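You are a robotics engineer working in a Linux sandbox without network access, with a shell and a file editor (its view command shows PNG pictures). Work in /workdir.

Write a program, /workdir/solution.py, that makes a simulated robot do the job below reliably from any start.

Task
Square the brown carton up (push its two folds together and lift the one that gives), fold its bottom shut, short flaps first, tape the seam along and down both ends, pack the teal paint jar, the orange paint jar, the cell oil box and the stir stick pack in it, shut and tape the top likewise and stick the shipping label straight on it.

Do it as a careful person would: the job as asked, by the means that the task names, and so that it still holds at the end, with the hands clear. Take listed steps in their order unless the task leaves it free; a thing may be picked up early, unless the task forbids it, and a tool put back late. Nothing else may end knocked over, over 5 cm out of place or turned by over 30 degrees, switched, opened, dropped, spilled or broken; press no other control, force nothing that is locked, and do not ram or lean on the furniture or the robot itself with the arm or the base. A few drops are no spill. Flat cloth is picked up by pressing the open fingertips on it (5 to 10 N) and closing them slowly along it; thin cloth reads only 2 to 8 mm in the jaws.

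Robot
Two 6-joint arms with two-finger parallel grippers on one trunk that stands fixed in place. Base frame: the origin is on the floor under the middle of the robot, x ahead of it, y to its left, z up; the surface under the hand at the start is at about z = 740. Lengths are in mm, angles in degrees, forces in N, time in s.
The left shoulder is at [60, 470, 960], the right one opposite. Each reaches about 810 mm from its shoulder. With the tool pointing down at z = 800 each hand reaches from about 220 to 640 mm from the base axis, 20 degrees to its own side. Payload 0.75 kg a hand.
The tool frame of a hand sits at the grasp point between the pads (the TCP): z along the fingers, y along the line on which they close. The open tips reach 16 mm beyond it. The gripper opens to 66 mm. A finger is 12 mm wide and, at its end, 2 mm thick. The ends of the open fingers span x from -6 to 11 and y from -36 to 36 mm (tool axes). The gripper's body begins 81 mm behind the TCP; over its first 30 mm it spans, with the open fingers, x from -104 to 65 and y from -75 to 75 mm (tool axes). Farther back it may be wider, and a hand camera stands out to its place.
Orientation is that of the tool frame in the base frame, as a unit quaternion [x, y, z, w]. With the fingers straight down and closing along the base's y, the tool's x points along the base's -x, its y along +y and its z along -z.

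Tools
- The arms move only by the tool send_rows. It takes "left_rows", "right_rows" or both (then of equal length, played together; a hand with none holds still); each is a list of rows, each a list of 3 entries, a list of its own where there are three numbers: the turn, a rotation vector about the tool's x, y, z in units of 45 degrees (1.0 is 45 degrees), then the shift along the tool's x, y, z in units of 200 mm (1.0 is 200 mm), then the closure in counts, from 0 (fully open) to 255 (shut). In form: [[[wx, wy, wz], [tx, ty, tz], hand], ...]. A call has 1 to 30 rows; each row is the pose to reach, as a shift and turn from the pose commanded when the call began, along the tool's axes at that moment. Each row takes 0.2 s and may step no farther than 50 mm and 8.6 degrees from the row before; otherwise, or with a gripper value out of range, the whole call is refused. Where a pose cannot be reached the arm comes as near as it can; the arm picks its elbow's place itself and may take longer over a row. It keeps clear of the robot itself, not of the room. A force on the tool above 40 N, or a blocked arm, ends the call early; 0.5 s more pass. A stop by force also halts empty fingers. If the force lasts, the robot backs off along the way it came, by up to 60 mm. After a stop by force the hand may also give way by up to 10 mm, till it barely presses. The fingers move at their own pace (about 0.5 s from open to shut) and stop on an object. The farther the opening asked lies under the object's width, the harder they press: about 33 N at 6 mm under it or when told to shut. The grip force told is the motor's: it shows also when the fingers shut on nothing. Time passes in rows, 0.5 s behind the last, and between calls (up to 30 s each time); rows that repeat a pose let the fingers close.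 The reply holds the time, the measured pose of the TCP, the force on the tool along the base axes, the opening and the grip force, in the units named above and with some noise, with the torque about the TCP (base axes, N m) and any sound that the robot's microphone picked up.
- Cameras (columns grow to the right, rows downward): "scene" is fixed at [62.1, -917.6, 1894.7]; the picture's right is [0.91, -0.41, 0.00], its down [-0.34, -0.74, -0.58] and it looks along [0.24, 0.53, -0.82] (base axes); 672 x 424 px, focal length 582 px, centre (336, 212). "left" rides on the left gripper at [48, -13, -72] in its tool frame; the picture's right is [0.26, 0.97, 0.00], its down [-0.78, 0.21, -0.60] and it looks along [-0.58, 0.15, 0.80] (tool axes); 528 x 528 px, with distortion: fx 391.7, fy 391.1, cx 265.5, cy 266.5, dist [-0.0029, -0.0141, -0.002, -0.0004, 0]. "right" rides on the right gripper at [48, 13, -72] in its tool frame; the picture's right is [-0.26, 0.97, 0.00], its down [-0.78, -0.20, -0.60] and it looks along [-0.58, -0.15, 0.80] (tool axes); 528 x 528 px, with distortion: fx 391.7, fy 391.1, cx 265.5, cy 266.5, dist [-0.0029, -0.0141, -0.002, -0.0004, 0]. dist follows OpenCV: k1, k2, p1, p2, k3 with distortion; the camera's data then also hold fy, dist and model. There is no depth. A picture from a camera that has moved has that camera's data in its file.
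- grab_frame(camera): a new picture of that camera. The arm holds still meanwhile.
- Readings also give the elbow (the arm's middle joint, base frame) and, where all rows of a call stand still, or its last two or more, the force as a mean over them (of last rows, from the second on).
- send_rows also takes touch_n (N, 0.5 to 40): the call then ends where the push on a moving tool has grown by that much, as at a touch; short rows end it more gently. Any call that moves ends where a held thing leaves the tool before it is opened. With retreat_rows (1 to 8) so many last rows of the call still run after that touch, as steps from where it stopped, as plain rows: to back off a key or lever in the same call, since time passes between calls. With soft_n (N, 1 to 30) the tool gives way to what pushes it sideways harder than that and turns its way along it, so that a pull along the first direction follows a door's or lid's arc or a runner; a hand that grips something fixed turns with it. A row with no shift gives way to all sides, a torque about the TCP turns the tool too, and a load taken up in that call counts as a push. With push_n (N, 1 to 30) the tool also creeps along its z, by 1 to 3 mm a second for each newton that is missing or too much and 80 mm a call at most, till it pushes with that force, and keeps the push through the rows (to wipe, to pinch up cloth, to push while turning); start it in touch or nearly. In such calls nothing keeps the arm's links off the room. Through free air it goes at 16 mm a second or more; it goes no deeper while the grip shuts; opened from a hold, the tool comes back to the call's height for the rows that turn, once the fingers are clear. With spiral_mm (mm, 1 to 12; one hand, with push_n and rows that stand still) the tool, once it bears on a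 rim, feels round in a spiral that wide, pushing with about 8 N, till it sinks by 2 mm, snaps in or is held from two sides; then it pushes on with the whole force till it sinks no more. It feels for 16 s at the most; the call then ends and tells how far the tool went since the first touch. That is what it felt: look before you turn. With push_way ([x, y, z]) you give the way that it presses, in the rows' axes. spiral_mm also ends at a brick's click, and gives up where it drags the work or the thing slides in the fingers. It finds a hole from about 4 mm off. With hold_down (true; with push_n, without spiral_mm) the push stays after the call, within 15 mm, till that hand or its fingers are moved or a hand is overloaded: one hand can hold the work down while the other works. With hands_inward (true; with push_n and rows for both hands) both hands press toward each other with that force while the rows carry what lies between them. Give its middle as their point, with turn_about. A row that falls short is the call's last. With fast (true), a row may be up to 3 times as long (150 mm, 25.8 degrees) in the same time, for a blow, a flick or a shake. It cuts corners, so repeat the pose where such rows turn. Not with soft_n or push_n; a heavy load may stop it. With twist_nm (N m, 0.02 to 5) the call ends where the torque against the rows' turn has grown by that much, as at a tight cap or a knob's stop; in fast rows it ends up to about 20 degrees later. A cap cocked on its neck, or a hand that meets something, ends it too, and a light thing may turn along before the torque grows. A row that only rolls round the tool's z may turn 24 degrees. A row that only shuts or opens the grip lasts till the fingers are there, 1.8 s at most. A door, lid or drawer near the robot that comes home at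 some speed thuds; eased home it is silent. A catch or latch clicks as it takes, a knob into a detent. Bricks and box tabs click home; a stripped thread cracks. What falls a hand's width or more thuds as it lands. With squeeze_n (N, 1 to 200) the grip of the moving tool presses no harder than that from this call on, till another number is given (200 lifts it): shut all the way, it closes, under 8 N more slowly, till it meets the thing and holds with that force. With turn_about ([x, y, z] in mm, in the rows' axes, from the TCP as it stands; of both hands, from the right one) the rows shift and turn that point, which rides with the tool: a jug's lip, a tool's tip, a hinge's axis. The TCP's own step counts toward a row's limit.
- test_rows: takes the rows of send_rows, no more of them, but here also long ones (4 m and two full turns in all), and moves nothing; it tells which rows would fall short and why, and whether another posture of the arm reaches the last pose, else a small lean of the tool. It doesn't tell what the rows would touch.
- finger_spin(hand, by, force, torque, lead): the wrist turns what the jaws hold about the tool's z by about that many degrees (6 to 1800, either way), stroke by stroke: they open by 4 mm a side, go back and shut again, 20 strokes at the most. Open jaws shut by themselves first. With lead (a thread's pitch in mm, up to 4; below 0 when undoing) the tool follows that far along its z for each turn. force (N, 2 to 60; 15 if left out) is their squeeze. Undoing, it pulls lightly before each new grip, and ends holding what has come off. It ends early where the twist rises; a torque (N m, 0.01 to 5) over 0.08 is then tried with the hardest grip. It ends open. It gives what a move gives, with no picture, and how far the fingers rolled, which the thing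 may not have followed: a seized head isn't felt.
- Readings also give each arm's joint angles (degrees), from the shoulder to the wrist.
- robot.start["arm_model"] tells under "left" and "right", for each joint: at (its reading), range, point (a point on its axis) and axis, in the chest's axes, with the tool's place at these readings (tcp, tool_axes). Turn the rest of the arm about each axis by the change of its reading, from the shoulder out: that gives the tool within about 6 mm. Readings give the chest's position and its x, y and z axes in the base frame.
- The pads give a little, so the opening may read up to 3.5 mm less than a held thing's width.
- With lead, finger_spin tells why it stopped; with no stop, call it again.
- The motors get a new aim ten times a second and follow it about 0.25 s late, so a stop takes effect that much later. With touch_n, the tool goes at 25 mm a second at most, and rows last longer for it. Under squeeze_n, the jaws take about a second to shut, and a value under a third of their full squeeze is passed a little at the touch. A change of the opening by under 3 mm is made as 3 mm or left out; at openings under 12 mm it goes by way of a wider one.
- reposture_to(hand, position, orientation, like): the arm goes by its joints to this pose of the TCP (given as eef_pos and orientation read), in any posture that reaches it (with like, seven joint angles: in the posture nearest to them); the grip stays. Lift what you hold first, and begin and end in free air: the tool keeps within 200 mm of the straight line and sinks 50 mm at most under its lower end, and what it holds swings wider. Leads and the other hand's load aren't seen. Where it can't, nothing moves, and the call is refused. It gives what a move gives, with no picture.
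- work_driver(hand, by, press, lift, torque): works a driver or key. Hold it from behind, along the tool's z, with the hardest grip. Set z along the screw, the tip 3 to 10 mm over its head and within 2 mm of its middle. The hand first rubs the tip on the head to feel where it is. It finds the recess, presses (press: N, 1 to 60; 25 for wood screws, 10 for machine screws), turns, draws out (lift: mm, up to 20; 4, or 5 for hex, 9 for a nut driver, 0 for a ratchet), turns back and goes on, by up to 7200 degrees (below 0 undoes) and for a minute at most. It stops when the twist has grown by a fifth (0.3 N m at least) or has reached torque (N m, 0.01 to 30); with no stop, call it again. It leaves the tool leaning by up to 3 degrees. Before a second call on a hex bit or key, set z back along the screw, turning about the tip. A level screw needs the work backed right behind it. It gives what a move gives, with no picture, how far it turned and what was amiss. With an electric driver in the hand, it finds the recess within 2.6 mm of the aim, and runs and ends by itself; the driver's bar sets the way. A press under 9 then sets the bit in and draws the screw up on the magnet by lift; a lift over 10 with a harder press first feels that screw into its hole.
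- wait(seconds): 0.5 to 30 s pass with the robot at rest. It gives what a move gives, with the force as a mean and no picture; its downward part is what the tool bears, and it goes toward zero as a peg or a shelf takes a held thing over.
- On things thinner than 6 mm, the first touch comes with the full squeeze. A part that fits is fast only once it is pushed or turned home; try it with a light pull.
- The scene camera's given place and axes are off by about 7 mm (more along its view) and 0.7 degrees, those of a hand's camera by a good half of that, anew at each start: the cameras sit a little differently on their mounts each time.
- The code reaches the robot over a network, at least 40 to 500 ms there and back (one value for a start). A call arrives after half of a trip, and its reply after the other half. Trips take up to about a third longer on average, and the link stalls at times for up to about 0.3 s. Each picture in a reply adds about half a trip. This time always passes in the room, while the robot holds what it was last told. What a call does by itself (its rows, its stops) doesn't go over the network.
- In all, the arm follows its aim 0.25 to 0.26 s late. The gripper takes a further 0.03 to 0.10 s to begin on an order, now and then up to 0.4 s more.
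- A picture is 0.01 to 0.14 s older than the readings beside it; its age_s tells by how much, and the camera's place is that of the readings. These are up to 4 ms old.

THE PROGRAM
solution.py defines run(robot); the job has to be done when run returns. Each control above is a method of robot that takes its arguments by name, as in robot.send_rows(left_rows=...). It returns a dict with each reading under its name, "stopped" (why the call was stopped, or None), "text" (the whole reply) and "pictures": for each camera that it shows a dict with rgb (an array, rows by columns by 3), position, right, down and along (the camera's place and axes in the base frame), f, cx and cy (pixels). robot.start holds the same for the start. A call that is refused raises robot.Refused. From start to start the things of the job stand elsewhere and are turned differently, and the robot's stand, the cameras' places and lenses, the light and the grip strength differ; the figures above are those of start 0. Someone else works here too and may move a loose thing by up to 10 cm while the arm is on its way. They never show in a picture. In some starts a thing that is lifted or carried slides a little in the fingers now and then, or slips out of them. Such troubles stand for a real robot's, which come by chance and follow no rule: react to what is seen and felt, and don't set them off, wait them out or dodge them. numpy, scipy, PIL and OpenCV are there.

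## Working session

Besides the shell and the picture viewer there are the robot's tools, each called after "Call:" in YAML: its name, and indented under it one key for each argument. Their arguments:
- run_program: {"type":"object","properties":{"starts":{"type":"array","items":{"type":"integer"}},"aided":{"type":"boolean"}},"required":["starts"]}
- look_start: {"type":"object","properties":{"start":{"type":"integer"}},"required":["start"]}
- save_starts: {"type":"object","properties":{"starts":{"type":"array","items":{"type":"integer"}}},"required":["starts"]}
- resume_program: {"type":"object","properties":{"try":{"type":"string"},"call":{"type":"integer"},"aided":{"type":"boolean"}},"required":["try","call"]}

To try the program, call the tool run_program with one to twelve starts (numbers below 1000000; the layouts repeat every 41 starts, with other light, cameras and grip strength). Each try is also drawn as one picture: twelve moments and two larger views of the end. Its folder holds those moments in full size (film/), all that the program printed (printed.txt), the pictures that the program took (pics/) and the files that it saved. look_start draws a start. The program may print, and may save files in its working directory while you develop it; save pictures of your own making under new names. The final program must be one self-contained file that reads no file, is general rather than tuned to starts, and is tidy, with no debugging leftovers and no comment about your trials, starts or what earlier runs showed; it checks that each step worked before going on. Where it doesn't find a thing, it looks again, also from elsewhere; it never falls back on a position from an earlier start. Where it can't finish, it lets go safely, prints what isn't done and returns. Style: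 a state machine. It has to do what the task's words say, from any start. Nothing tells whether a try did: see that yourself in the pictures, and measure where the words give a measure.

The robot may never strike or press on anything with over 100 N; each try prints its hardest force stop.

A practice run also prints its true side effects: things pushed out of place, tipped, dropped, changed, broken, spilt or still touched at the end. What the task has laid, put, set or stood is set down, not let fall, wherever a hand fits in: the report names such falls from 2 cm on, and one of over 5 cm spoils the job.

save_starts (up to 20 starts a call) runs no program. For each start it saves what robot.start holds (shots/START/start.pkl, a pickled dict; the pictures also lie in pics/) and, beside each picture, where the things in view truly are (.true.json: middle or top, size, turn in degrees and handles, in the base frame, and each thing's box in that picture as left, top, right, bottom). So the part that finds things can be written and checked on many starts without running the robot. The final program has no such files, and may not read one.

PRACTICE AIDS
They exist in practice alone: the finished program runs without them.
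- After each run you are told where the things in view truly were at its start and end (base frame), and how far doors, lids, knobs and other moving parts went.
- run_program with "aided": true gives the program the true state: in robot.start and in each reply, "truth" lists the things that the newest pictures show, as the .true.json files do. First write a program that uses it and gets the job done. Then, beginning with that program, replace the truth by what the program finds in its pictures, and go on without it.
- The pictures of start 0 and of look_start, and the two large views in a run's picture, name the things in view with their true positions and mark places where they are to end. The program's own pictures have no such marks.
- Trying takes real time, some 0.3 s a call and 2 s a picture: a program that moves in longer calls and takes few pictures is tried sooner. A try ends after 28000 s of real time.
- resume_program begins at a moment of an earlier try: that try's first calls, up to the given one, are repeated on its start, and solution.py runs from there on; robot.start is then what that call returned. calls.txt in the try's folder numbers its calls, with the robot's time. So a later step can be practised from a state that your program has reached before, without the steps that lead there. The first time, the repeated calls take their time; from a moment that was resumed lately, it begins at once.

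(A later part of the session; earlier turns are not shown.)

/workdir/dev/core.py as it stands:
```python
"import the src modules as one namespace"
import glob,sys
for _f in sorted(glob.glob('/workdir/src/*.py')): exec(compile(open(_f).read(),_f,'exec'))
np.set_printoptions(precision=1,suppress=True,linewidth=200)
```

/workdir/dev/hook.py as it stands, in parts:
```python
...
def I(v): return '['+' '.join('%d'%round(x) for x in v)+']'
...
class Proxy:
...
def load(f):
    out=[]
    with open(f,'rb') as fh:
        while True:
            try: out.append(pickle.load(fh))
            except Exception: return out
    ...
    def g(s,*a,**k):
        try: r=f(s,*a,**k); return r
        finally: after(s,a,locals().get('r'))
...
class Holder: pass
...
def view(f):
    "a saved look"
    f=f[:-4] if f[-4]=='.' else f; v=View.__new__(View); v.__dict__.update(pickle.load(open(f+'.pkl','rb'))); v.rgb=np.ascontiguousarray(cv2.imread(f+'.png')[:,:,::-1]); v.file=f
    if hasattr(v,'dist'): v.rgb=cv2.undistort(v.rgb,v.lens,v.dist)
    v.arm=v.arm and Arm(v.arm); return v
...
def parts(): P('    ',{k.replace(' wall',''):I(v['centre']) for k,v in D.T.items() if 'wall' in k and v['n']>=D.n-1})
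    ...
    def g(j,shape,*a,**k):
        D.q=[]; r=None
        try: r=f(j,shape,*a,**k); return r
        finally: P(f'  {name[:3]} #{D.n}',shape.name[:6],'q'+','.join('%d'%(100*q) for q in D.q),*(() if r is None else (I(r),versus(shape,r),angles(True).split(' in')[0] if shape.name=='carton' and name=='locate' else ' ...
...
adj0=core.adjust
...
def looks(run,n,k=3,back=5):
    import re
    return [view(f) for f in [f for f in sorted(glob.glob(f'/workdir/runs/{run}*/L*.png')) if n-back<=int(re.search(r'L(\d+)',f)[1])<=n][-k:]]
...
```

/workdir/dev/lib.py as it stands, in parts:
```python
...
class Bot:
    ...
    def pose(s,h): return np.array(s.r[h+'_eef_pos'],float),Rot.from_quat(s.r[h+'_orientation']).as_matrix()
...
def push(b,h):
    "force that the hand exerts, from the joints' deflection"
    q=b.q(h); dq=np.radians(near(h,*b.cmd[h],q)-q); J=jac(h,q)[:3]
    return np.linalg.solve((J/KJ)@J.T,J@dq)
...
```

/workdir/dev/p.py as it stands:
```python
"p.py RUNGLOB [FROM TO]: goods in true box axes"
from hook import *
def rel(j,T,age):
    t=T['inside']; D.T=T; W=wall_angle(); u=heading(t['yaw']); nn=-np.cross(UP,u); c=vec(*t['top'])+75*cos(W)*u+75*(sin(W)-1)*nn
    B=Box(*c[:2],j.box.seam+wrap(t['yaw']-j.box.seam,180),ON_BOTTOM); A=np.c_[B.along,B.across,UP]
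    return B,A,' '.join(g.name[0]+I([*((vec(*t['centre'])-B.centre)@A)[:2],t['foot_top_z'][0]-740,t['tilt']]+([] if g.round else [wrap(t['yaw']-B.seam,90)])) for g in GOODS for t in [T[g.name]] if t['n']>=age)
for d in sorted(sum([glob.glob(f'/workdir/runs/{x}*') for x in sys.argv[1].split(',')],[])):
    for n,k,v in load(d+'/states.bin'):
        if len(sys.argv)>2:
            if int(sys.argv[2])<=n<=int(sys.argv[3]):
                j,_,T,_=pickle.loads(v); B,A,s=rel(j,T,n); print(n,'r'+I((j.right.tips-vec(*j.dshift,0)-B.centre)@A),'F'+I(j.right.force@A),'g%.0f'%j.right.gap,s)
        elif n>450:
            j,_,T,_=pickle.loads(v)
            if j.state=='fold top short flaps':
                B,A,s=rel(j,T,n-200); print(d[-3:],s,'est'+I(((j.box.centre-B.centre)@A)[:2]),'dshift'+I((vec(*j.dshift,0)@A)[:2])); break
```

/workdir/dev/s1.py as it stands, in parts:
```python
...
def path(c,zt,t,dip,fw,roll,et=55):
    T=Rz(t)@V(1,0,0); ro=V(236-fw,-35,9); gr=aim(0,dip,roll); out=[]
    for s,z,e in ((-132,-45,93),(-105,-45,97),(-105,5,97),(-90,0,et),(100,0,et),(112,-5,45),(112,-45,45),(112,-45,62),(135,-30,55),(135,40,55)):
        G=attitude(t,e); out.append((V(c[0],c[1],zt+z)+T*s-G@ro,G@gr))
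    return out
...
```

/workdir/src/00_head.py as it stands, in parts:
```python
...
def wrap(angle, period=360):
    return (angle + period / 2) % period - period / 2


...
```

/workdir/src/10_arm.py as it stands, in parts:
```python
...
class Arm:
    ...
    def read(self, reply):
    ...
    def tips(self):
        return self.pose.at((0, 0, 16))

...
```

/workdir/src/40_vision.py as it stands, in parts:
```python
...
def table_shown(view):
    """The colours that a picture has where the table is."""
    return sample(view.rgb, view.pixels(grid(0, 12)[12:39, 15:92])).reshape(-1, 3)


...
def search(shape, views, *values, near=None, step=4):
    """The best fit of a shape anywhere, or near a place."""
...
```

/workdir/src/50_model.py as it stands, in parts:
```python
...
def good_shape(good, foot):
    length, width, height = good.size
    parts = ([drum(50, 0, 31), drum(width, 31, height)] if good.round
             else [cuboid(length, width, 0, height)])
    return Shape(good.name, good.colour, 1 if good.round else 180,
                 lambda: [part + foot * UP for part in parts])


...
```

```bash
cd /workdir/dev && python3 p.py 123,122,121 2>&1 | tail -32; grep -n '^==' ../runs/123_start107/log.txt | sed -n 10,20p
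```

```text
109 t[10 42 3 8] o[10 -23 3 8] c[-17 -15 18 46 17] s[-49 19 8 1 0] est[-6 1] dshift[-2 0]
115 t[16 44 3 6] o[11 -49 3 6] c[-4 -35 44 6 11] s[-44 19 7 0 -2] est[-2 -6] dshift[-1 -6]
116 t[17 45 3 6] o[13 -29 3 5] c[6 -36 45 5 6] s[-43 19 7 0 -1] est[6 -1] dshift[6 -4]
t82 t[15 42 3 6] o[14 -30 3 5] c[-7 -34 44 5 20] s[-45 15 8 0 -1] est[-3 3] dshift[0 1]
t84 t[17 44 2 6] o[14 -28 2 5] c[8 -38 46 5 1] s[-44 19 7 0 -1] est[-3 -5] dshift[-3 -6]
t86 t[13 46 2 5] o[2 -48 3 0] c[2 -38 45 0 0] s[-48 18 7 0 0] est[-6 -1] dshift[-3 -1]
t87 t[17 -10 3 7] o[12 -82 3 9] c[7 -86 46 9 0] s[-45 -35 9 2 0] est[-3 -49] dshift[-1 4]
t95 t[14 -13 3 5] o[15 -80 3 5] c[9 -84 46 5 -2] s[-48 -41 7 0 -4] est[-1 -57] dshift[-2 -1]
107 t[-24 -13 3 7] o[-14 -103 3 5] c[-12 -89 45 5 -10] s[39 -39 7 0 3] est[-7 -49] dshift[-1 6]
114 t[-21 46 3 7] o[-17 -48 3 6] c[13 -15 23 42 -41] s[43 19 7 0 0] est[-4 3] dshift[-1 1]
118 t[-87 39 3 7] o[-86 -36 3 6] c[-66 -41 43 6 -21] s[-24 9 7 0 3] est[-68 -4] dshift[4 -1]
t85 t[-19 44 3 6] o[-13 -48 3 5] c[-5 -35 45 5 -10] s[44 19 7 0 1] est[1 7] dshift[3 4]
t88 t[-18 46 3 6] o[-20 -27 3 6] c[-7 -36 45 6 -4] s[43 21 7 0 2] est[-3 -5] dshift[-2 -4]
t92 t[-82 -13 3 6] o[-79 -106 3 5] c[-68 -92 45 5 -10] s[-19 -36 7 0 0] est[-66 -49] dshift[-3 7]
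t97 t[-92 39 2 6] o[-91 -37 2 6] c[-63 -21 14 48 -15] s[-30 10 7 0 1] est[-78 -13] dshift[0 -4]
t99 t[-19 44 3 6] o[-17 -33 3 6] c[-10 -36 45 6 0] s[43 20 7 0 2] est[-3 0] dshift[-1 -1]
345:== tape bottom @402
446:== turn over @499
473:== pack teal jar @532
518:== pack orange jar @581
563:== pack cell oil @630
609:== pack stir sticks @680
654:== fold top short flaps @728
716:== fold top short flaps @794
786:== fold top short flaps @868
```

```bash
cd /workdir/dev && python3 p.py 123_start107 615 728 | cut -c1-150 | awk 'NR<16 || (NR>38 && NR<62) || NR>80'
```

```text
616 r[209 -60 -42] F[2 1 4] g66 t[-22 -13 3 7] o[207 -62 0 0] c[435 -45 8 0 3] s[333 -39 8 0 3]
617 r[207 -59 -59] F[2 1 4] g66 t[-22 -13 3 7] o[207 -62 0 0] c[435 -45 8 0 3] s[333 -39 8 0 3]
618 r[206 -60 -75] F[1 -1 3] g66 t[-22 -13 3 7] o[207 -62 0 0] c[435 -45 8 0 3] s[333 -39 8 0 3]
619 r[207 -60 -76] F[-2 -1 2] g53 t[-22 -13 3 7] o[206 -61 0 0] c[435 -45 8 0 3] s[333 -39 8 0 3]
620 r[207 -60 -76] F[-2 -1 3] g53 t[-22 -13 3 7] o[206 -61 0 0] c[435 -45 8 0 3] s[333 -39 8 0 3]
621 r[206 -60 -55] F[0 0 -7] g53 t[-22 -13 3 7] o[205 -61 21 0] c[435 -45 8 0 3] s[333 -39 8 0 3]
623 r[-15 -73 126] F[-4 -8 -3] g53 t[-22 -13 3 7] o[-16 -70 201 1] c[435 -45 8 0 3] s[333 -39 8 0 3]
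624 r[-21 -83 12] F[0 2 2] g53 t[-22 -13 3 7] o[-22 -80 88 1] c[435 -45 8 0 3] s[333 -39 8 0 3]
625 r[-21 -81 -41] F[0 0 3] g53 t[-22 -13 3 7] o[-22 -79 35 1] c[435 -45 8 0 3] s[333 -39 8 0 3]
626 r[-20 -80 -52] F[2 2 2] g53 t[-22 -13 3 7] o[-22 -78 23 1] c[435 -45 8 0 3] s[333 -39 8 0 3]
627 r[-20 -83 -65] F[0 1 4] g53 t[-22 -13 3 7] o[-20 -80 11 1] c[435 -45 8 0 3] s[333 -39 8 0 3]
628 r[-20 -83 -65] F[3 3 3] g63 t[-22 -13 3 7] o[-17 -81 3 6] c[435 -45 8 0 3] s[333 -39 8 0 3]
629 r[-21 -83 -34] F[0 1 -6] g63 t[-22 -13 3 7] o[-17 -81 3 6] c[435 -45 8 0 3] s[333 -39 8 0 3]
630 r[-15 -74 126] F[1 -1 -4] g63 t[-22 -13 3 7] o[-17 -81 3 6] c[435 -45 8 0 3] s[333 -39 8 0 3]
631 r[-15 -74 126] F[1 -1 -4] g63 t[-22 -13 3 7] o[-17 -81 3 6] c[435 -45 8 0 3] s[333 -39 8 0 3]
663 r[202 -59 -33] F[1 1 3] g58 t[-22 -13 3 7] o[-17 -81 3 6] c[200 -62 0 0 2] s[333 -39 8 0 3]
664 r[202 -61 -35] F[1 0 4] g58 t[-22 -13 3 7] o[-17 -81 3 6] c[200 -62 0 0 2] s[333 -39 8 0 3]
666 r[200 -60 -50] F[3 0 4] g58 t[-22 -13 3 7] o[-17 -81 3 6] c[200 -62 0 0 2] s[333 -39 8 0 3]
667 r[200 -59 -65] F[3 1 3] g58 t[-22 -13 3 7] o[-17 -81 3 6] c[200 -62 0 0 2] s[333 -39 8 0 3]
668 r[199 -58 -80] F[0 0 3] g58 t[-22 -13 3 7] o[-17 -81 3 6] c[200 -62 0 0 2] s[333 -39 8 0 3]
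669 r[199 -59 -82] F[-10 -4 3] g39 t[-22 -13 3 7] o[-17 -81 3 6] c[198 -62 0 0 3] s[333 -39 8 0 3]
670 r[199 -59 -82] F[-10 -5 4] g39 t[-22 -13 3 7] o[-17 -81 3 6] c[199 -62 0 0 3] s[333 -39 8 0 3]
671 r[201 -60 -60] F[-1 0 -7] g39 t[-22 -13 3 7] o[-17 -81 3 6] c[200 -63 22 0 3] s[333 -39 8 0 3]
673 r[-13 -77 121] F[-3 -5 -2] g39 t[-22 -13 3 7] o[-17 -81 3 6] c[-13 -73 202 1 2] s[333 -39 8 0 3]
674 r[-15 -87 45] F[1 2 3] g39 t[-22 -13 3 7] o[-17 -81 3 6] c[-15 -83 127 1 2] s[333 -39 8 0 3]
675 r[-15 -87 -7] F[1 2 4] g39 t[-22 -13 3 7] o[-17 -81 3 6] c[-15 -83 75 1 3] s[333 -39 8 0 3]
676 r[-15 -88 -18] F[1 1 3] g39 t[-22 -13 3 7] o[-17 -81 3 6] c[-15 -83 64 1 2] s[333 -39 8 0 3]
677 r[-17 -88 -30] F[0 0 4] g39 t[-22 -13 3 7] o[-17 -81 3 6] c[-18 -84 52 1 2] s[333 -39 8 0 3]
678 r[-17 -88 -31] F[-2 -1 2] g49 t[-22 -13 3 7] o[-17 -81 3 6] c[-17 -84 46 6 2] s[333 -39 8 0 3]
679 r[-18 -88 1] F[0 1 -6] g49 t[-22 -13 3 7] o[-17 -81 3 6] c[-17 -84 46 6 2] s[333 -39 8 0 3]
680 r[-13 -78 119] F[-1 -1 -4] g49 t[-22 -13 3 7] o[-17 -81 3 6] c[-17 -84 46 6 2] s[333 -39 8 0 3]
681 r[-13 -78 119] F[-1 -1 -4] g49 t[-22 -13 3 7] o[-17 -81 3 6] c[-17 -84 46 6 2] s[333 -39 8 0 3]
682 r[-13 -77 119] F[0 0 -4] g49 t[-22 -13 3 7] o[-17 -81 3 6] c[-17 -84 46 6 2] s[333 -39 8 0 3]
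684 r[-81 -215 291] F[4 3 5] g66 t[-22 -13 3 7] o[-17 -81 3 6] c[-17 -84 46 6 2] s[333 -39 8 0 3]
687 r[-81 -215 291] F[3 4 4] g66 t[-22 -13 3 7] o[-17 -81 3 6] c[-17 -84 46 6 2] s[333 -39 8 0 3]
690 r[-81 -215 291] F[3 3 5] g66 t[-22 -13 3 7] o[-17 -81 3 6] c[-17 -84 46 6 2] s[333 -39 8 0 3]
691 r[-81 -215 291] F[3 4 4] g66 t[-22 -13 3 7] o[-17 -81 3 6] c[-17 -84 46 6 2] s[333 -39 8 0 3]
693 r[-81 -215 291] F[4 4 4] g66 t[-22 -13 3 7] o[-17 -81 3 6] c[-17 -84 46 6 2] s[333 -39 8 0 3]
716 r[202 -32 -78] F[-2 -1 3] g58 t[-22 -13 3 7] o[-17 -81 3 6] c[-17 -84 46 6 2] s[202 -63 0 0 2]
717 r[202 -30 -91] F[-9 -5 3] g58 t[-22 -13 3 7] o[-17 -81 3 6] c[-17 -84 46 6 2] s[202 -63 0 0 2]
718 r[205 -29 -90] F[2 1 0] g39 t[-22 -13 3 7] o[-17 -81 3 6] c[-17 -84 46 6 2] s[203 -63 0 0 2]
719 r[205 -29 -90] F[1 1 -1] g38 t[-22 -13 3 7] o[-17 -81 3 6] c[-17 -84 46 6 2] s[203 -63 0 0 2]
720 r[204 -30 -71] F[-1 1 -7] g38 t[-22 -13 3 7] o[-17 -81 3 6] c[-17 -84 46 6 2] s[202 -64 19 1 2]
721 r[23 -26 111] F[8 7 0] g38 t[-22 -13 3 7] o[-17 -81 3 6] c[-17 -84 46 6 2] s[21 -60 197 13 2]
722 r[37 -14 7] F[0 2 3] g38 t[-22 -13 3 7] o[-17 -81 3 6] c[-17 -84 46 6 2] s[35 -47 93 13 2]
723 r[39 -13 -45] F[1 2 4] g38 t[-22 -13 3 7] o[-17 -81 3 6] c[-17 -84 46 6 2] s[36 -47 41 13 2]
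724 r[40 -10 -51] F[-1 1 11] g38 t[-22 -13 3 7] o[-17 -81 3 6] c[-17 -83 45 8 3] s[37 -44 33 13 3]
725 r[38 -6 -60] F[-1 2 18] g38 t[-22 -13 3 7] o[-15 -98 3 5] c[-14 -82 40 22 0] s[37 -39 25 14 2]
726 r[38 -5 -60] F[0 1 16] g50 t[-23 -12 3 7] o[-15 -99 3 5] c[-13 -80 38 23 -7] s[39 -39 7 0 4]
727 r[36 -16 -43] F[-1 -1 -6] g50 t[-24 -13 3 7] o[-14 -103 3 5] c[-12 -89 45 5 -10] s[39 -39 7 0 3]
728 r[24 -26 109] F[1 1 -6] g50 t[-24 -13 3 7] o[-14 -103 3 5] c[-12 -89 45 5 -10] s[39 -39 7 0 3]
```

```bash
cd /workdir/dev && cat > /tmp/rel.py <<'E'
import sys; sys.path.insert(0,'/workdir/dev')
from hook import *
for d in sorted(glob.glob('/workdir/runs/12[123]_*')):
    rows=[]
    for n,k,v in load(d+'/states.bin'):
        if n<450: continue
        j,_,T,_=pickle.loads(v)
        if j.state=='pack stir sticks':
            b=j.box; A=np.c_[b.along,b.across,UP]; r=j.right
            if abs((r.tips-b.centre)@b.along)<70 and r.tips[2]<815 and r.gap<44:
                t=T['cell oil box']; c=vec(*t['centre']); c[2]=t['foot_top_z'][1]
                rows.append(I((r.tips-vec(*j.dshift,0)-c)@A)+'F%d'%r.force[2]+' t%d'%t['tilt'])
        if j.state=='fold top short flaps': break
    print(d[-12:],*rows[-3:])
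E
python3 /tmp/rel.py
```

```text
121_start102
122_start109 [-52 69 -26]F3 t8 [-51 74 -35]F9 t8 [-41 77 -53]F13 t21
122_start115 [-51 75 -25]F3 t6 [-51 75 -39]F9 t8 [-46 80 -56]F12 t18
122_start116 [-53 78 -26]F2 t5 [-53 79 -34]F4 t6 [-50 84 -61]F10 t22
/122_start82 [-53 76 -24]F3 t5 [-54 77 -35]F6 t6 [-46 79 -57]F10 t20
/122_start84 [-52 76 -24]F3 t5 [-52 76 -35]F4 t6 [-51 80 -64]F7 t26
/122_start86 [-51 76 -24]F2 t5 [-51 76 -34]F4 t5 [-48 82 -52]F6 t13
/122_start87 [-50 75 -27]F3 t9 [-50 77 -36]F7 t9 [-50 79 -44]F11 t9
/122_start92
/122_start95 [-50 70 -24]F4 t5 [-50 74 -30]F9 t5 [-50 77 -39]F14 t5
/122_start99
123_start107 [53 73 -25]F3 t6 [54 75 -37]F10 t8 [50 78 -55]F17 t22
123_start110
123_start114 [50 71 -25]F3 t6 [49 75 -39]F10 t10 [39 82 -50]F19 t20
123_start118 [45 81 -24]F3 t6 [47 81 -36]F7 t7 [42 84 -60]F7 t24
/123_start85 [48 77 -24]F2 t6 [48 78 -35]F7 t7 [45 83 -63]F11 t27
/123_start88 [51 76 -25]F3 t6 [52 76 -35]F5 t6 [53 79 -48]F20 t13
/123_start92 [51 77 -24]F1 t5 [52 76 -35]F6 t6 [51 80 -58]F11 t21
/123_start93
/123_start97 [50 74 -26]F2 t6 [48 74 -38]F8 t7 [42 79 -59]F8 t25
/123_start99 [50 81 -24]F2 t6 [49 80 -35]F3 t6 [51 87 -38]F17 t6
```

```bash
cd /workdir && for c in 9 10 11 12 13; do echo ctx$c; grep -h 'Good("' src_ctx$c/*.py | cut -c1-130; done; grep -n -A32 'def stow' src_ctx9/*.py | cut -d- -f3- | head -70
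```

```text
ctx9
    Good("teal paint jar", TEAL, (54, 54, 42), True, (-17, 41, 10), -90, 68),
    Good("orange paint jar", ORANGE, (54, 54, 42), True, (-17, -25, 10), 90, 68),
    Good("cell oil box", PURPLE, (75, 40, 36), False, (43, 22, 7), -90, 67),
    Good("stir stick pack", YELLOW, (105, 40, 26), False, (-8, 7, 49), -90, 80))
ctx10
    Good("teal paint jar", TEAL, (54, 54, 42), True, (17, 41, 10), -90, 68),
    Good("orange paint jar", ORANGE, (54, 54, 42), True, (17, -25, 10), 90, 68),
    Good("cell oil box", PURPLE, (75, 40, 36), False, (-43, 22, 7), -90, 67),
    Good("stir stick pack", YELLOW, (105, 40, 26), False, (8, 7, 49), -90, 80))
ctx11
    Good("teal paint jar", TEAL, (54, 54, 42), True, 0, (17, 42, 10), -90, 68),
    Good("orange paint jar", ORANGE, (54, 54, 42), True, 0, (16, -26, 10), 90, 68),
    Good("cell oil box", PURPLE, (75, 40, 36), False, 0, (10, -31, 50), 90, 68),
    Good("stir stick pack", YELLOW, (105, 40, 26), False, 30, (-41, 41, 22), -90, 68))
ctx12
    Good("teal paint jar", TEAL, (54, 54, 42), True, 0, (17, 42, 10), -90, 68),
    Good("orange paint jar", ORANGE, (54, 54, 42), True, 0, (16, -26, 10), 90, 68),
    Good("cell oil box", PURPLE, (75, 40, 36), False, 0, (10, -31, 50), 90, 68),
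    Good("stir stick pack", YELLOW, (105, 40, 26), False, 30, (-41, 41, 22), -90, 68))
ctx13
    Good("teal paint jar", TEAL, (54, 54, 42), True, 0, (17, 42, 10), -90, 68),
    Good("orange paint jar", ORANGE, (54, 54, 42), True, 0, (16, -26, 10), 90, 68),
    Good("cell oil box", PURPLE, (75, 40, 36), False, 0, (10, -31, 50), 90, 68),
    Good("stir stick pack", YELLOW, (105, 40, 26), False, 30, (-41, 41, 22), -90, 68))
src_ctx9/76_pack.py:153:def stow(job, good):
    """The right hand puts a good from beside the carton into it."""
    right, box = job.right, job.box
    s, n, height = good.place
    lean = turn(max(0, s / 4) * box.across)
    put = holding(good, box.at(s, n, TABLE + height - box.top), 14,
                  lean @ box.aim(good.facing, good.dip))
    over = put.shifted((200 - height) * UP - s / 2 * box.along)

    def ways(thing):
        az = min(sides(good, thing),
                 key=lambda az: abs(wrap(az - box.seam + 90)))
        grasp = holding(good, thing.p, 14, aim(az, good.dip))
        lifted = grasp.raised(200)
        between = Pose((lifted.p + over.p) / 2,
                       box.aim(good.facing / 2 - 45, good.dip))
        return [[lifted, grasp, lifted, between, over, put.raised(50), put]]

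    poses = pick(job, right, good, ways)
    bring(job, right, good, poses[0].raised(20), mm=8)
    bring(job, right, good, poses[1:4])
    bring(job, right, good, poses[4], mm=14)
    release(job, right, good, put)
    if s > 0:
        close_up(job, n)
    job.rig.go(right, over)
```

```bash
cd /workdir/dev && cat > /tmp/t.py <<'E'
import sys; sys.path.insert(0,'/workdir/dev')
from hook import *
for n,k,v in load('/workdir/runs/123_start107/states.bin'):
    if n==677:
        j,_,T,_=pickle.loads(v)
        for k,t in T.items():
            if 'wall' in k or 'top flap' in k or 'inside' in k or 'carton' in k: print(k,{a:(np.round(b,1).tolist() if not isinstance(b,str) else b[:30]) for a,b in t.items() if a in('centre','top','size','yaw','now','n','tilt')})
        print(j.box.centre,j.box.seam,j.dshift,j.seen['carton'])
E
python3 /tmp/t.py; grep -E 'loc .*carton' ../runs/123_start107/log.txt | tail -22 | head -12
```

```text
brown carton {'centre': [425.0, -214.0, 792.0], 'size': [210.0, 101.0, 4.0], 'yaw': -84.0, 'tilt': 90, 'n': 677}
inside {'top': [403.0, -218.0, 929.0], 'size': [198.0, 138.0], 'yaw': -86.0, 'n': 521}
back wall {'centre': [271.0, -225.0, 792.0], 'now': 87.7, 'n': 677}
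left wall {'centre': [336.0, -113.0, 792.0], 'now': 92.3, 'n': 677}
back top flap {'centre': [272.0, -225.0, 881.0], 'now': 1.0, 'n': 677}
left top flap {'centre': [336.0, -113.0, 877.0], 'now': -0.3, 'n': 676}
front top flap {'centre': [424.0, -214.0, 881.0], 'now': 0.6, 'n': 677}
carton leaflet {'centre': [778.0, -367.0, 873.0], 'size': [420.0, 193.0, 265.0], 'yaw': -106.0, 'tilt': 0, 'n': 64}
right wall {'centre': [359.0, -326.0, 792.0], 'now': 92.3, 'n': 677}
right top flap {'centre': [359.0, -325.0, 877.0], 'now': 0.6, 'n': 677}
[ 354.4 -226.1  846.5] 96.04976484312806 [ 5.7 -0.5] [ 354.1 -220.2   96.     4.5   -0.2    2.3]
  loc #212 carton q70 [365 -206 95 16 -3 -4] d[2 -4 0] W74 B:0,0,0,-4 T:0,-,1,-
  loc #243 carton q73 [368 -236 95 -1 -3 -4] d[2 1 0] W89 B:52,0,0,-4 T:0,-,1,-
  loc #292 carton q72 [360 -124 139 1 -3 -4] d[-1 1 -1] W87 B:93,93,0,-5
  loc #315 carton q73,58 [351 -120 140 -2 48 51] d[-2 0 -1] W90 B:92,93,48,53 T:0,-,1,-
  loc #320 carton q71,60 [350 -120 140 -3 48 50] d[-3 0 -1] W90 B:92,93,48,53 T:0,-,1,-
  loc #396 carton q0,69 [306 -48 147 -2 86 86] d[-2 -1 0] W92 B:92,93,90,90 T:0,-,-,3
  loc #407 carton q63,64 [306 -48 146 -2 85 86] d[-2 -1 -1] W92 B:92,93,90,90
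  loc #422 carton q60,69 [360 -119 140 -3 86 86] d[-2 -1 0] W92 B:92,93,90,90 T:0,-,1,-
  loc #496 carton q59,65 [360 -108 141 -3 86 86] d[-1 -1 0] W92 B:92,93,90,90
  loc #505 carton q69 [360 -108 141 -3 86 85] d[-2 -1 0] W92 B:92,93,90,90
  loc #534 carton q80 [354 -220 96 5 -1 2]  W92 B:90,-,-,90 T:0,0,0,1
  loc #539 carton q80 [354 -221 96 5 0 2]  W92 B:90,-,-,90 T:0,0,0,1
```

```bash
cd /workdir && cp -r src src_ctx14 && cat dev/ed.py && cat > dev/p.py <<'E'
"p.py RUNGLOB [FROM TO]: goods in true box axes"
from hook import *
def rel(j,T,age):
    f,b=vec(*T['brown carton']['centre']),vec(*T['back wall']['centre'])
    B=Box(*((f+b)/2)[:2],j.box.seam+wrap(T['brown carton']['yaw']-j.box.seam,180),ON_BOTTOM); A=np.c_[B.along,B.across,UP]
    return B,A,' '.join(g.name[0]+I([*((vec(*t['centre'])-B.centre)@A)[:2],t['foot_top_z'][0]-740,t['tilt']]+([] if g.round else [wrap(t['yaw']-B.seam,90)])) for g in GOODS for t in [T[g.name]] if t['n']>=age and abs((vec(*t['centre'])-B.centre)@B.along)<260)
if __name__=='__main__':
  for d in sorted(sum([glob.glob(f'/workdir/runs/{x}*') for x in sys.argv[1].split(',')],[])):
    want=['fold top short flaps','fold top long flaps']
    for n,k,v in load(d+'/states.bin'):
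        if len(sys.argv)>2:
            if int(sys.argv[2])<=n<=int(sys.argv[3]):
                j,_,T,_=pickle.loads(v); B,A,s=rel(j,T,n); print(n,'r'+I((j.right.tips-vec(*j.dshift,0)-B.centre)@A),'F'+I(j.right.force@A),'g%.0f'%j.right.gap,s)
        elif n>450:
            j,_,T,_=pickle.loads(v)
            if j.state==want[0]:
                B,A,s=rel(j,T,n-200); print(d[-3:],s,'est'+I(((j.box.centre-B.centre-vec(*j.dshift,0))@A)[:2])); break
E
cd dev && python3 p.py 123; cat /tmp/tips.py | head -5; ls /tmp/*.py
```

```text
def sub(f,a,b,n=1):
    import glob
    f=glob.glob(f'/workdir/src/{f}*')[0] if '/' not in f else f
    s=open(f).read(); assert a in s,(f,a); open(f,'w').write(s.replace(a,b,n))
def put(f,name,text):
    "replace the top-level def/class `name` (or method 'Class.name') by text"
    import glob,ast
    f=glob.glob(f'/workdir/src/{f}*')[0] if '/' not in f else f
    s=open(f).read(); body=ast.parse(s).body
    for part in name.split('.'):
        node=[n for n in body if getattr(n,'name',None)==part][0]; body=node.body
    L=s.split('\n'); a=min([node.lineno]+[d.lineno for d in node.decorator_list])-1; b=node.end_lineno
    if not text.strip():
        while b<len(L)-1 and not L[b].strip(): b+=1
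    open(f,'w').write('\n'.join(L[:a]+(text.strip('\n').split('\n') if text.strip() else [])+L[b:]))
107 t[-25 42 3 7] o[-12 -48 3 5] c[-10 -34 45 5 -12] s[39 18 7 0 1] est[-5 1]
114 t[-21 46 3 7] o[-16 -48 3 6] c[13 -15 23 42 -41] s[43 19 7 0 0] est[-3 2]
118 t[-20 46 3 7] o[-18 -29 3 6] c[2 -33 43 6 -22] s[43 18 7 0 2] est[-4 5]
t85 t[-19 44 3 6] o[-13 -48 3 5] c[-5 -35 45 5 -10] s[44 20 7 0 1] est[-2 4]
t88 t[-18 46 3 6] o[-19 -28 3 6] c[-6 -36 45 6 -4] s[43 21 7 0 2] est[-1 -1]
t92 t[-18 45 3 6] o[-15 -48 3 5] c[-4 -34 45 5 -10] s[45 21 7 0 0] est[0 1]
t97 t[-18 47 2 6] o[-16 -29 2 6] c[13 -12 14 48 -16] s[45 19 7 0 0] est[-2 -1]
t99 t[-18 47 3 6] o[-16 -30 3 6] c[-9 -33 45 6 0] s[44 22 7 0 2] est[-1 4]
import sys,re; sys.path.insert(0,'/workdir/dev')
from hook import *
def corners(V):
    v=V[0]; light=np.max([x.rgb.max(2) for x in V],0).astype(np.float32)
    tool=v.arm.forward(v.arms[v.arm.side>0][0]); out=[]
/tmp/a.py
/tmp/e.py
/tmp/e1.py
/tmp/r.py
/tmp/rel.py
/tmp/t.py
/tmp/tips.py
```

```bash
cd /workdir/dev && cat > /tmp/fh.py <<'E'
import sys,re; sys.path.insert(0,'/workdir/dev')
from hook import *
for d in sorted(glob.glob('/workdir/runs/12[23]_*')):
    L=open(d+'/log.txt').read(); out={'left':[],'right':[]}
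    for m in re.finditer(r'con #(\d+) (teal p|orange|cell o|stir s) q\S+ \[(\S+) (\S+) (\S+)\]',L):
        g=[g for g in GOODS if g.name.startswith(m[2])][0]; v=looks(os.path.basename(d),int(m[1]),1,0)[0]
        foot=8*(v.arm.name=='left'); sh=good_shape(g,foot); x=vec(*map(float,m.groups()[2:]))
        fr=sh._replace(parts=lambda r:[p+r*UP for p in sh.parts()])
        a=fit(sh,x,[v],20,99); b=fit(fr,[*x,0],[v],20,99)
        out[v.arm.name].append('%s%+.0f(%d>%d)'%(g.name[0],b.values[3],100*a.quality,100*b.quality))
    print(d[-3:],re.search(r'table \S+',L)[0],'L',*out['left'],'R',*out['right'])
E
python3 /tmp/fh.py
```

```text
109 table 2.0 L t-1(62>64) o+1(87>87) c-1(92>92) s+0(94>94) R t-1(88>89) o-1(90>90) c+0(91>91) s+0(91>92)
115 table 0.0 L t-6(61>58) o-1(89>89) c-2(93>93) s-1(94>94) R t-3(87>88) o-3(89>89) c-2(89>89) s-1(91>91)
116 table -1.5 L t-4(60>68) o-1(84>85) c-3(89>91) s-2(94>94) R t-3(88>88) o-3(90>90) c-2(91>91) s-2(92>91)
t82 table -0.8 L t-4(57>65) o-1(90>91) c-3(86>91) s-2(94>94) R t-3(88>88) o-3(89>90) c-2(90>90) s-2(92>91)
t84 table -4.5 L t-6(56>74) o-4(77>88) c-6(85>92) s-5(93>93) R t-4(76>88) o-5(76>91) c-4(91>92) s-3(90>91)
t86 table -1.5 L t-4(78>79) o-1(93>93) c-3(90>92) s-1(93>93) R t-3(87>88) o-4(89>91) c-2(91>91) s-2(91>91)
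t87 table -1.8 L t-3(63>65) o-0(87>86) c-3(85>92) s-1(94>94) R t-2(89>88) o-2(90>90) c-1(90>90) s-0(92>92)
t92 table -2.0 L R
t95 table 2.0 L t-1(70>70) o+2(89>92) c+1(92>93) s+3(94>94) R t-0(91>91) o-1(92>92) c+1(92>92) s+1(91>91)
t99 table 5.0 L R
107 table 3.5 L t+1(73>76) o+3(89>88) c+1(93>93) s+1(94>94) R t+0(89>89) o+0(90>90) c+1(90>90) s+2(92>92)
110 table -2.8 L t-6(60>66) o-4(88>88) o-13(40>72) R t-7(64>80) o-8(60>89) o-9(56>87)
114 table 3.2 L t+0(88>86) o+1(93>93) c+1(94>94) s+4(94>94) R t+0(79>82) o-1(90>90) c+1(91>91) s+1(92>92)
118 table -0.5 L t-3(70>73) o-1(90>90) c-2(91>92) s-0(94>94) R t-2(87>88) o-3(90>90) c-2(91>91) s-2(92>92)
t85 table 0.5 L t-2(72>75) o+1(93>94) c-1(92>93) s+1(94>94) R t-3(90>90) o-3(91>91) c-1(92>92) s-1(91>91)
t88 table -2.5 L t-4(65>69) o-2(88>89) c-3(82>92) s-2(94>94) R t-3(89>89) o-4(89>88) c-2(91>91) s-2(90>91)
t92 table -2.2 L t-4(64>64) o-2(89>89) c-3(91>92) s-2(93>94) R t-4(83>89) o-4(90>88) c-2(91>91) s-2(92>92)
t93 table -0.5 L R
t97 table -2.2 L t-4(63>77) o-0(91>90) c-5(77>92) s-3(87>91) R t-4(85>90) o-4(90>91) c-3(92>92) s-2(91>91)
t99 table -3.5 L t-5(56>66) o-3(82>84) c-4(83>92) s-1(86>87) R t-5(76>90) o-5(81>89) c-4(90>90) s-4(90>91)
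```

```bash
cd /workdir/dev && cat > /tmp/th.py <<'E'
import sys,re; sys.path.insert(0,'/workdir/dev')
from hook import *
for d in sorted(glob.glob('/workdir/runs/12[23]_*')):
    L=open(d+'/log.txt').read(); o={}
    for n,k,v in load(d+'/states.bin'):
        j,_,T,_=pickle.loads(v)
        for a in j.rig.arms:
            if a.push[2]<-9.5 and a.pose.R[2,2]<-.97:
                top={'clear space':8,'bring carton':9,'press label':106.5}.get(j.state)
                if top: o.setdefault(j.state[:2]+a.name[0],[]).append(a.tips[2]-740-top)
    print(d[-3:],re.search(r'table \S+',L)[0],I(getattr(j,'dshift',[])),' '.join('%s %.1f'%(k,np.median(x)) for k,x in sorted(o.items())))
E
python3 /tmp/th.py
```

```text
109 table 2.0 [0 -2] brr 5.4 cll 2.9
115 table 0.0 [-6 -2] brr 3.1 cll -0.3 prr -1.7
116 table -1.5 [-4 6] brr 2.7 cll -1.9 clr 0.5 prr -2.5
t82 table -0.8 [1 0] brr 3.0 cll -1.0 prr -2.5
t84 table -4.5 [-5 -3] brr 1.4 cll -3.3 prr -3.7
t86 table -1.5 [-1 -3] brr 1.7 cll -1.0 prr -3.2
t87 table -1.8 [4 -1] brr 3.1 cll -1.0 prr -1.8
t92 table -2.0 [8 -2] brr 2.5
t95 table 2.0 [-1 -2] brr 6.1 cll 1.8
t99 table 5.0 [-1 -1] brr 1.0 cll -2.3
107 table 3.5 [6 -1] brr 5.9 cll 2.4
110 table -2.8 [-2 4] brr -0.1 cll -3.6
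114 table 3.2 [1 -1] brr 6.4 cll 2.2 prr 1.7
118 table -0.5 [-2 4] brr 2.6 prr -2.5
t85 table 0.5 [4 4] brr 3.8 cll 0.6 prr -1.7
t88 table -2.5 [-4 -3] cll -2.0 prr -2.9
t92 table -2.2 [8 -2] brr 2.4 cll -1.8 prr -2.7
t93 table -0.5 [1 0] cll 0.3
t97 table -2.2 [-4 -1] cll -1.9 prr -3.3
t99 table -3.5 [-1 -1] brr 1.1 cll -2.7 prr -3.7
```

```bash
cd /workdir/dev && cat > /tmp/sh.py <<'E'
import sys,re; sys.path.insert(0,'/workdir/dev')
from hook import *
for d in sorted(glob.glob('/workdir/runs/12[23]_*')):
    L=open(d+'/log.txt').read(); o=[]; J=None
    for n,k,v in load(d+'/states.bin'):
        if n>200: break
        j,_,T,_=pickle.loads(v)
        if J is None and j.state=='clear space': J=j; N=n
        for a in j.rig.arms:
            if a.push[2]<-9.5 and a.pose.R[2,2]<-.97:
                top={'clear space':8,'bring carton':12.5}.get(j.state)
                if top: o.append(a.tips[2]-740-top)
    V=[v for v in looks(os.path.basename(d),N,8,22) if v.state=='survey']; r=[]
    for sh in [good_shape(g,8) for g in GOODS]+[BOARD,FLAT,LABEL,GUN]:
        fr=sh._replace(parts=lambda *v:[p+v[-1]*UP for p in sh.parts(*v[:-1])])
        r.append(fit(fr,[*J.seen[sh.name],0],V,10).values[-1])
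    print(d[-3:],re.search(r'table \S+',L)[0],'touch %.1f'%np.mean(o or [99]),'med %.1f'%np.median(r),I(r))
E
python3 /tmp/sh.py
```

```text
109 table 2.0 touch 2.4 med 1.3 [-1 -1 2 1 0 2 2 3]
115 table 0.0 touch -0.3 med -0.7 [-2 -4 1 1 -2 0 -1 2]
116 table -1.5 touch -1.0 med -0.2 [-3 -2 5 1 0 -2 -1 0]
t82 table -0.8 touch -0.8 med -1.0 [-3 -3 0 0 -2 0 -2 0]
t84 table -4.5 touch -2.8 med -2.9 [-1 1 -4 -2 -7 -4 -5 -2]
t86 table -1.5 touch -1.3 med -1.2 [-3 -3 -2 -1 -1 -1 -1 -1]
t87 table -1.8 touch -0.6 med -0.7 [-1 -2 1 0 2 -3 -1 -3]
t92 table -2.0 touch -1.0 med -1.7 [-4 -3 -2 0 -1 -1 -2 -1]
t95 table 2.0 touch 2.1 med 1.0 [-1 -2 1 1 0 2 1 3]
t99 table 5.0 touch -2.5 med -3.7 [-5 -5 -1 0 -3 -5 -4 -2]
107 table 3.5 touch 2.4 med 0.8 [1 0 -4 3 2 1 4 0]
110 table -2.8 touch -3.6 med -4.4 [-4 -6 -2 -4 -2 -8 -5 -5]
114 table 3.2 touch 2.5 med 2.1 [0 0 2 7 2 0 3 5]
118 table -0.5 touch -1.0 med -0.4 [-1 -2 -2 2 0 -1 0 1]
t85 table 0.5 touch 0.5 med -0.1 [-3 -3 0 1 0 1 0 2]
t88 table -2.5 touch -2.0 med -2.9 [-3 -3 -2 -4 -3 -3 -2 -1]
t92 table -2.2 touch -1.4 med -1.3 [-3 -3 -1 0 -1 -1 -2 0]
t93 table -0.5 touch 0.3 med -0.1 [-2 -2 1 1 0 -1 0 0]
t97 table -2.2 touch -1.9 med -1.9 [-3 -4 -2 0 -1 -1 -3 -1]
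t99 table -3.5 touch -2.6 med -4.0 [-5 -5 0 0 -4 -5 -4 -1]
```

```bash
cd /workdir/dev && cat > /tmp/lv.py <<'E'
import sys,re; sys.path.insert(0,'/workdir/dev')
from hook import *
out={}
for d in sorted(glob.glob('/workdir/runs/12[23]_*')):
    V=[view(f) for f in sorted(glob.glob(d+'/L0[0-7]*.png'))]; V=[v for v in V if v.state=='calibrate']
    A={n:Arm(n) for n in('left','right')}
    for v in V:
        if v.arm: v.arm=A[v.arm.name]
    V=[max(V[:2],key=lambda view: table_shown(view).mean())]+V[2:]
    r=adj0(V); out[d]=r
pickle.dump(out,open('/tmp/adj.pkl','wb'))
E
time python3 /tmp/lv.py; cat > /tmp/lv2.py <<'E'
import pickle,numpy as np
touch=[2.4,-.3,-1,-.8,-2.8,-1.3,-.6,-1,2.1,-2.5,2.4,-3.6,2.5,-1,.5,-2,-1.4,.3,-1.9,-2.6]
o=pickle.load(open('/tmp/adj.pkl','rb')); lv=np.arange(-10,100,.5); H=0
for (d,r),t in zip(o.items(),touch):
    p=r[3]; z=p[:,2]-740; m=(p[:,0]<620)&(p[:,0]>100)&(abs(p[:,1]+200)<450)
    H=H+np.exp(-((z[m,None]-t-lv)/1.)**2).sum(0)/m.sum()
    print(d[-3:],t,m.sum(),np.round(r[0][[8,20]],1),np.round(r[0][[1,2,13,14]],2))
print([(lv[i],round(H[i],2)) for i in range(1,len(H)-1) if H[i]>H[i-1] and H[i]>H[i+1] and H[i]>.15])
E
python3 /tmp/lv2.py
```

```text
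109 2.4 648 [-0.3  1.2] [-0.04 -0.33  0.05 -0.51]
115 -0.3 593 [-1.8 -9.6] [ 0.39 -0.25  0.15 -0.11]
116 -1 659 [-0.3  0.6] [ 0.73 -0.47 -0.04  0.22]
t82 -0.8 496 [ 2.9 -1.2] [ 0.16  0.26  0.38 -0.34]
t84 -2.8 563 [5.2 4.8] [0.41 0.21 0.48 0.02]
t86 -1.3 428 [-0.5 -2.4] [-0.12  0.41 -0.17  0.77]
t87 -0.6 584 [-10.6   1.5] [-0.02  0.19  0.07  0.11]
t92 -1 417 [-6.6 -2.1] [ 0.28  0.    0.67 -0.83]
t95 2.1 395 [-15.6   7.6] [-0.3   0.15 -0.14 -0.46]
t99 -2.5 582 [-0.6 -4.4] [0.24 0.17 0.25 0.18]
107 2.4 599 [ 7.5 -0.8] [-0.38 -0.16 -0.43  0.09]
110 -3.6 261 [-6.8  0.6] [0.34 0.34 0.27 0.03]
114 2.5 398 [-1.9 -6.1] [-0.25  0.04 -0.31 -0.22]
118 -1 245 [0.3 3.2] [ 0.14 -0.02  0.18 -0.08]
t85 0.5 410 [6.1 7.9] [ 0.22 -0.32 -0.08 -0.06]
t88 -2 440 [ 2.3 -5.1] [0.27 0.06 0.01 0.42]
t92 -1.4 420 [-6.8 -2.4] [ 0.28  0.    0.73 -0.88]
t93 0.3 498 [1.7 0.6] [ 0.03 -0.21 -0.17  0.18]
t97 -1.9 253 [-4.8  4.8] [0.16 0.48 0.02 0.38]
t99 -2.6 601 [-0.6 -4.5] [0.32 0.1  0.22 0.22]
[(np.float64(-0.5), np.float64(1.85)), (np.float64(7.5), np.float64(0.88)), (np.float64(12.0), np.float64(0.59)), (np.float64(18.0), np.float64(0.18)), (np.float64(22.0), np.float64(0.16)), (np.float64(26.5), np.float64(0.28)), (np.float64(29.0), np.float64(0.26)), (np.float64(33.5), np.float64(1.26)), (np.float64(43.5), np.float64(0.52)), (np.float64(74.5), np.float64(2.12))]
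real	1m7.234s
user	1m51.303s
sys	0m4.202s
```

```bash
cd /workdir/dev && cat > /tmp/lv3.py <<'E'
import pickle,numpy as np
touch=[2.4,-.3,-1,-.8,-2.8,-1.3,-.6,-1,2.1,-2.5,2.4,-3.6,2.5,-1,.5,-2,-1.4,.3,-1.9,-2.6]
ds=np.array([[0,-2],[-6,-2],[-4,6],[1,0],[-5,-3],[-1,-3],[4,-1],[8,-2],[-1,-2],[-1,-1],[6,-1],[-2,4],[1,-1],[-2,4],[4,4],[-4,-3],[8,-2],[1,0],[-4,-1],[-1,-1]])
o=pickle.load(open('/tmp/adj.pkl','rb')); E=np.array([r[0] for r in o.values()])
np.set_printoptions(linewidth=200,suppress=True,precision=2)
print('mean',E.mean(0)[:24].reshape(2,12)); print('sd',E.std(0)[:24].reshape(2,12)); print('doubt',np.mean([r[1] for r in o.values()],0)[:24].reshape(2,12))
for nm,y in (('x',ds[:,0]),('y',ds[:,1]),('z',np.array(touch))):
    print(nm,np.array([np.corrcoef(y,E[:,k])[0,1] for k in list(range(6))+list(range(12,18))+[24,25,26]]))
E
python3 /tmp/lv3.py
```

```text
mean [[ 0.07  0.14  0.03 -0.08 -0.47 -0.4   0.16 -0.33 -1.57  0.09  0.02  0.04]
 [-0.39  0.11 -0.04  0.9   0.11  0.01  1.22 -0.45 -0.29 -0.03  0.03 -0.03]]
sd [[0.61 0.26 0.25 1.92 1.43 1.78 1.87 2.39 5.53 0.18 0.2  0.15]
 [0.65 0.29 0.4  2.14 1.25 2.34 2.2  2.21 4.43 0.23 0.21 0.19]]
doubt [[0.01 0.03 0.02 0.01 0.01 0.39 0.36 0.13 0.15 0.02 0.23 0.31]
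 [0.02 0.05 0.04 0.01 0.02 0.39 0.4  0.26 0.27 0.03 0.23 0.31]]
x [-0.11 -0.35 -0.13  0.08 -0.64 -0.08  0.09  0.17 -0.54 -0.1  -0.59 -0.02  0.57 -0.35 -0.19]
y [ 0.13  0.38 -0.35 -0.6   0.51 -0.06 -0.37 -0.11  0.08  0.72 -0.57  0.46 -0.24 -0.15  0.22]
z [-0.05 -0.71 -0.49 -0.05  0.24  0.04  0.4  -0.6  -0.33 -0.26  0.04  0.2  -0.   -0.29 -0.45]
```

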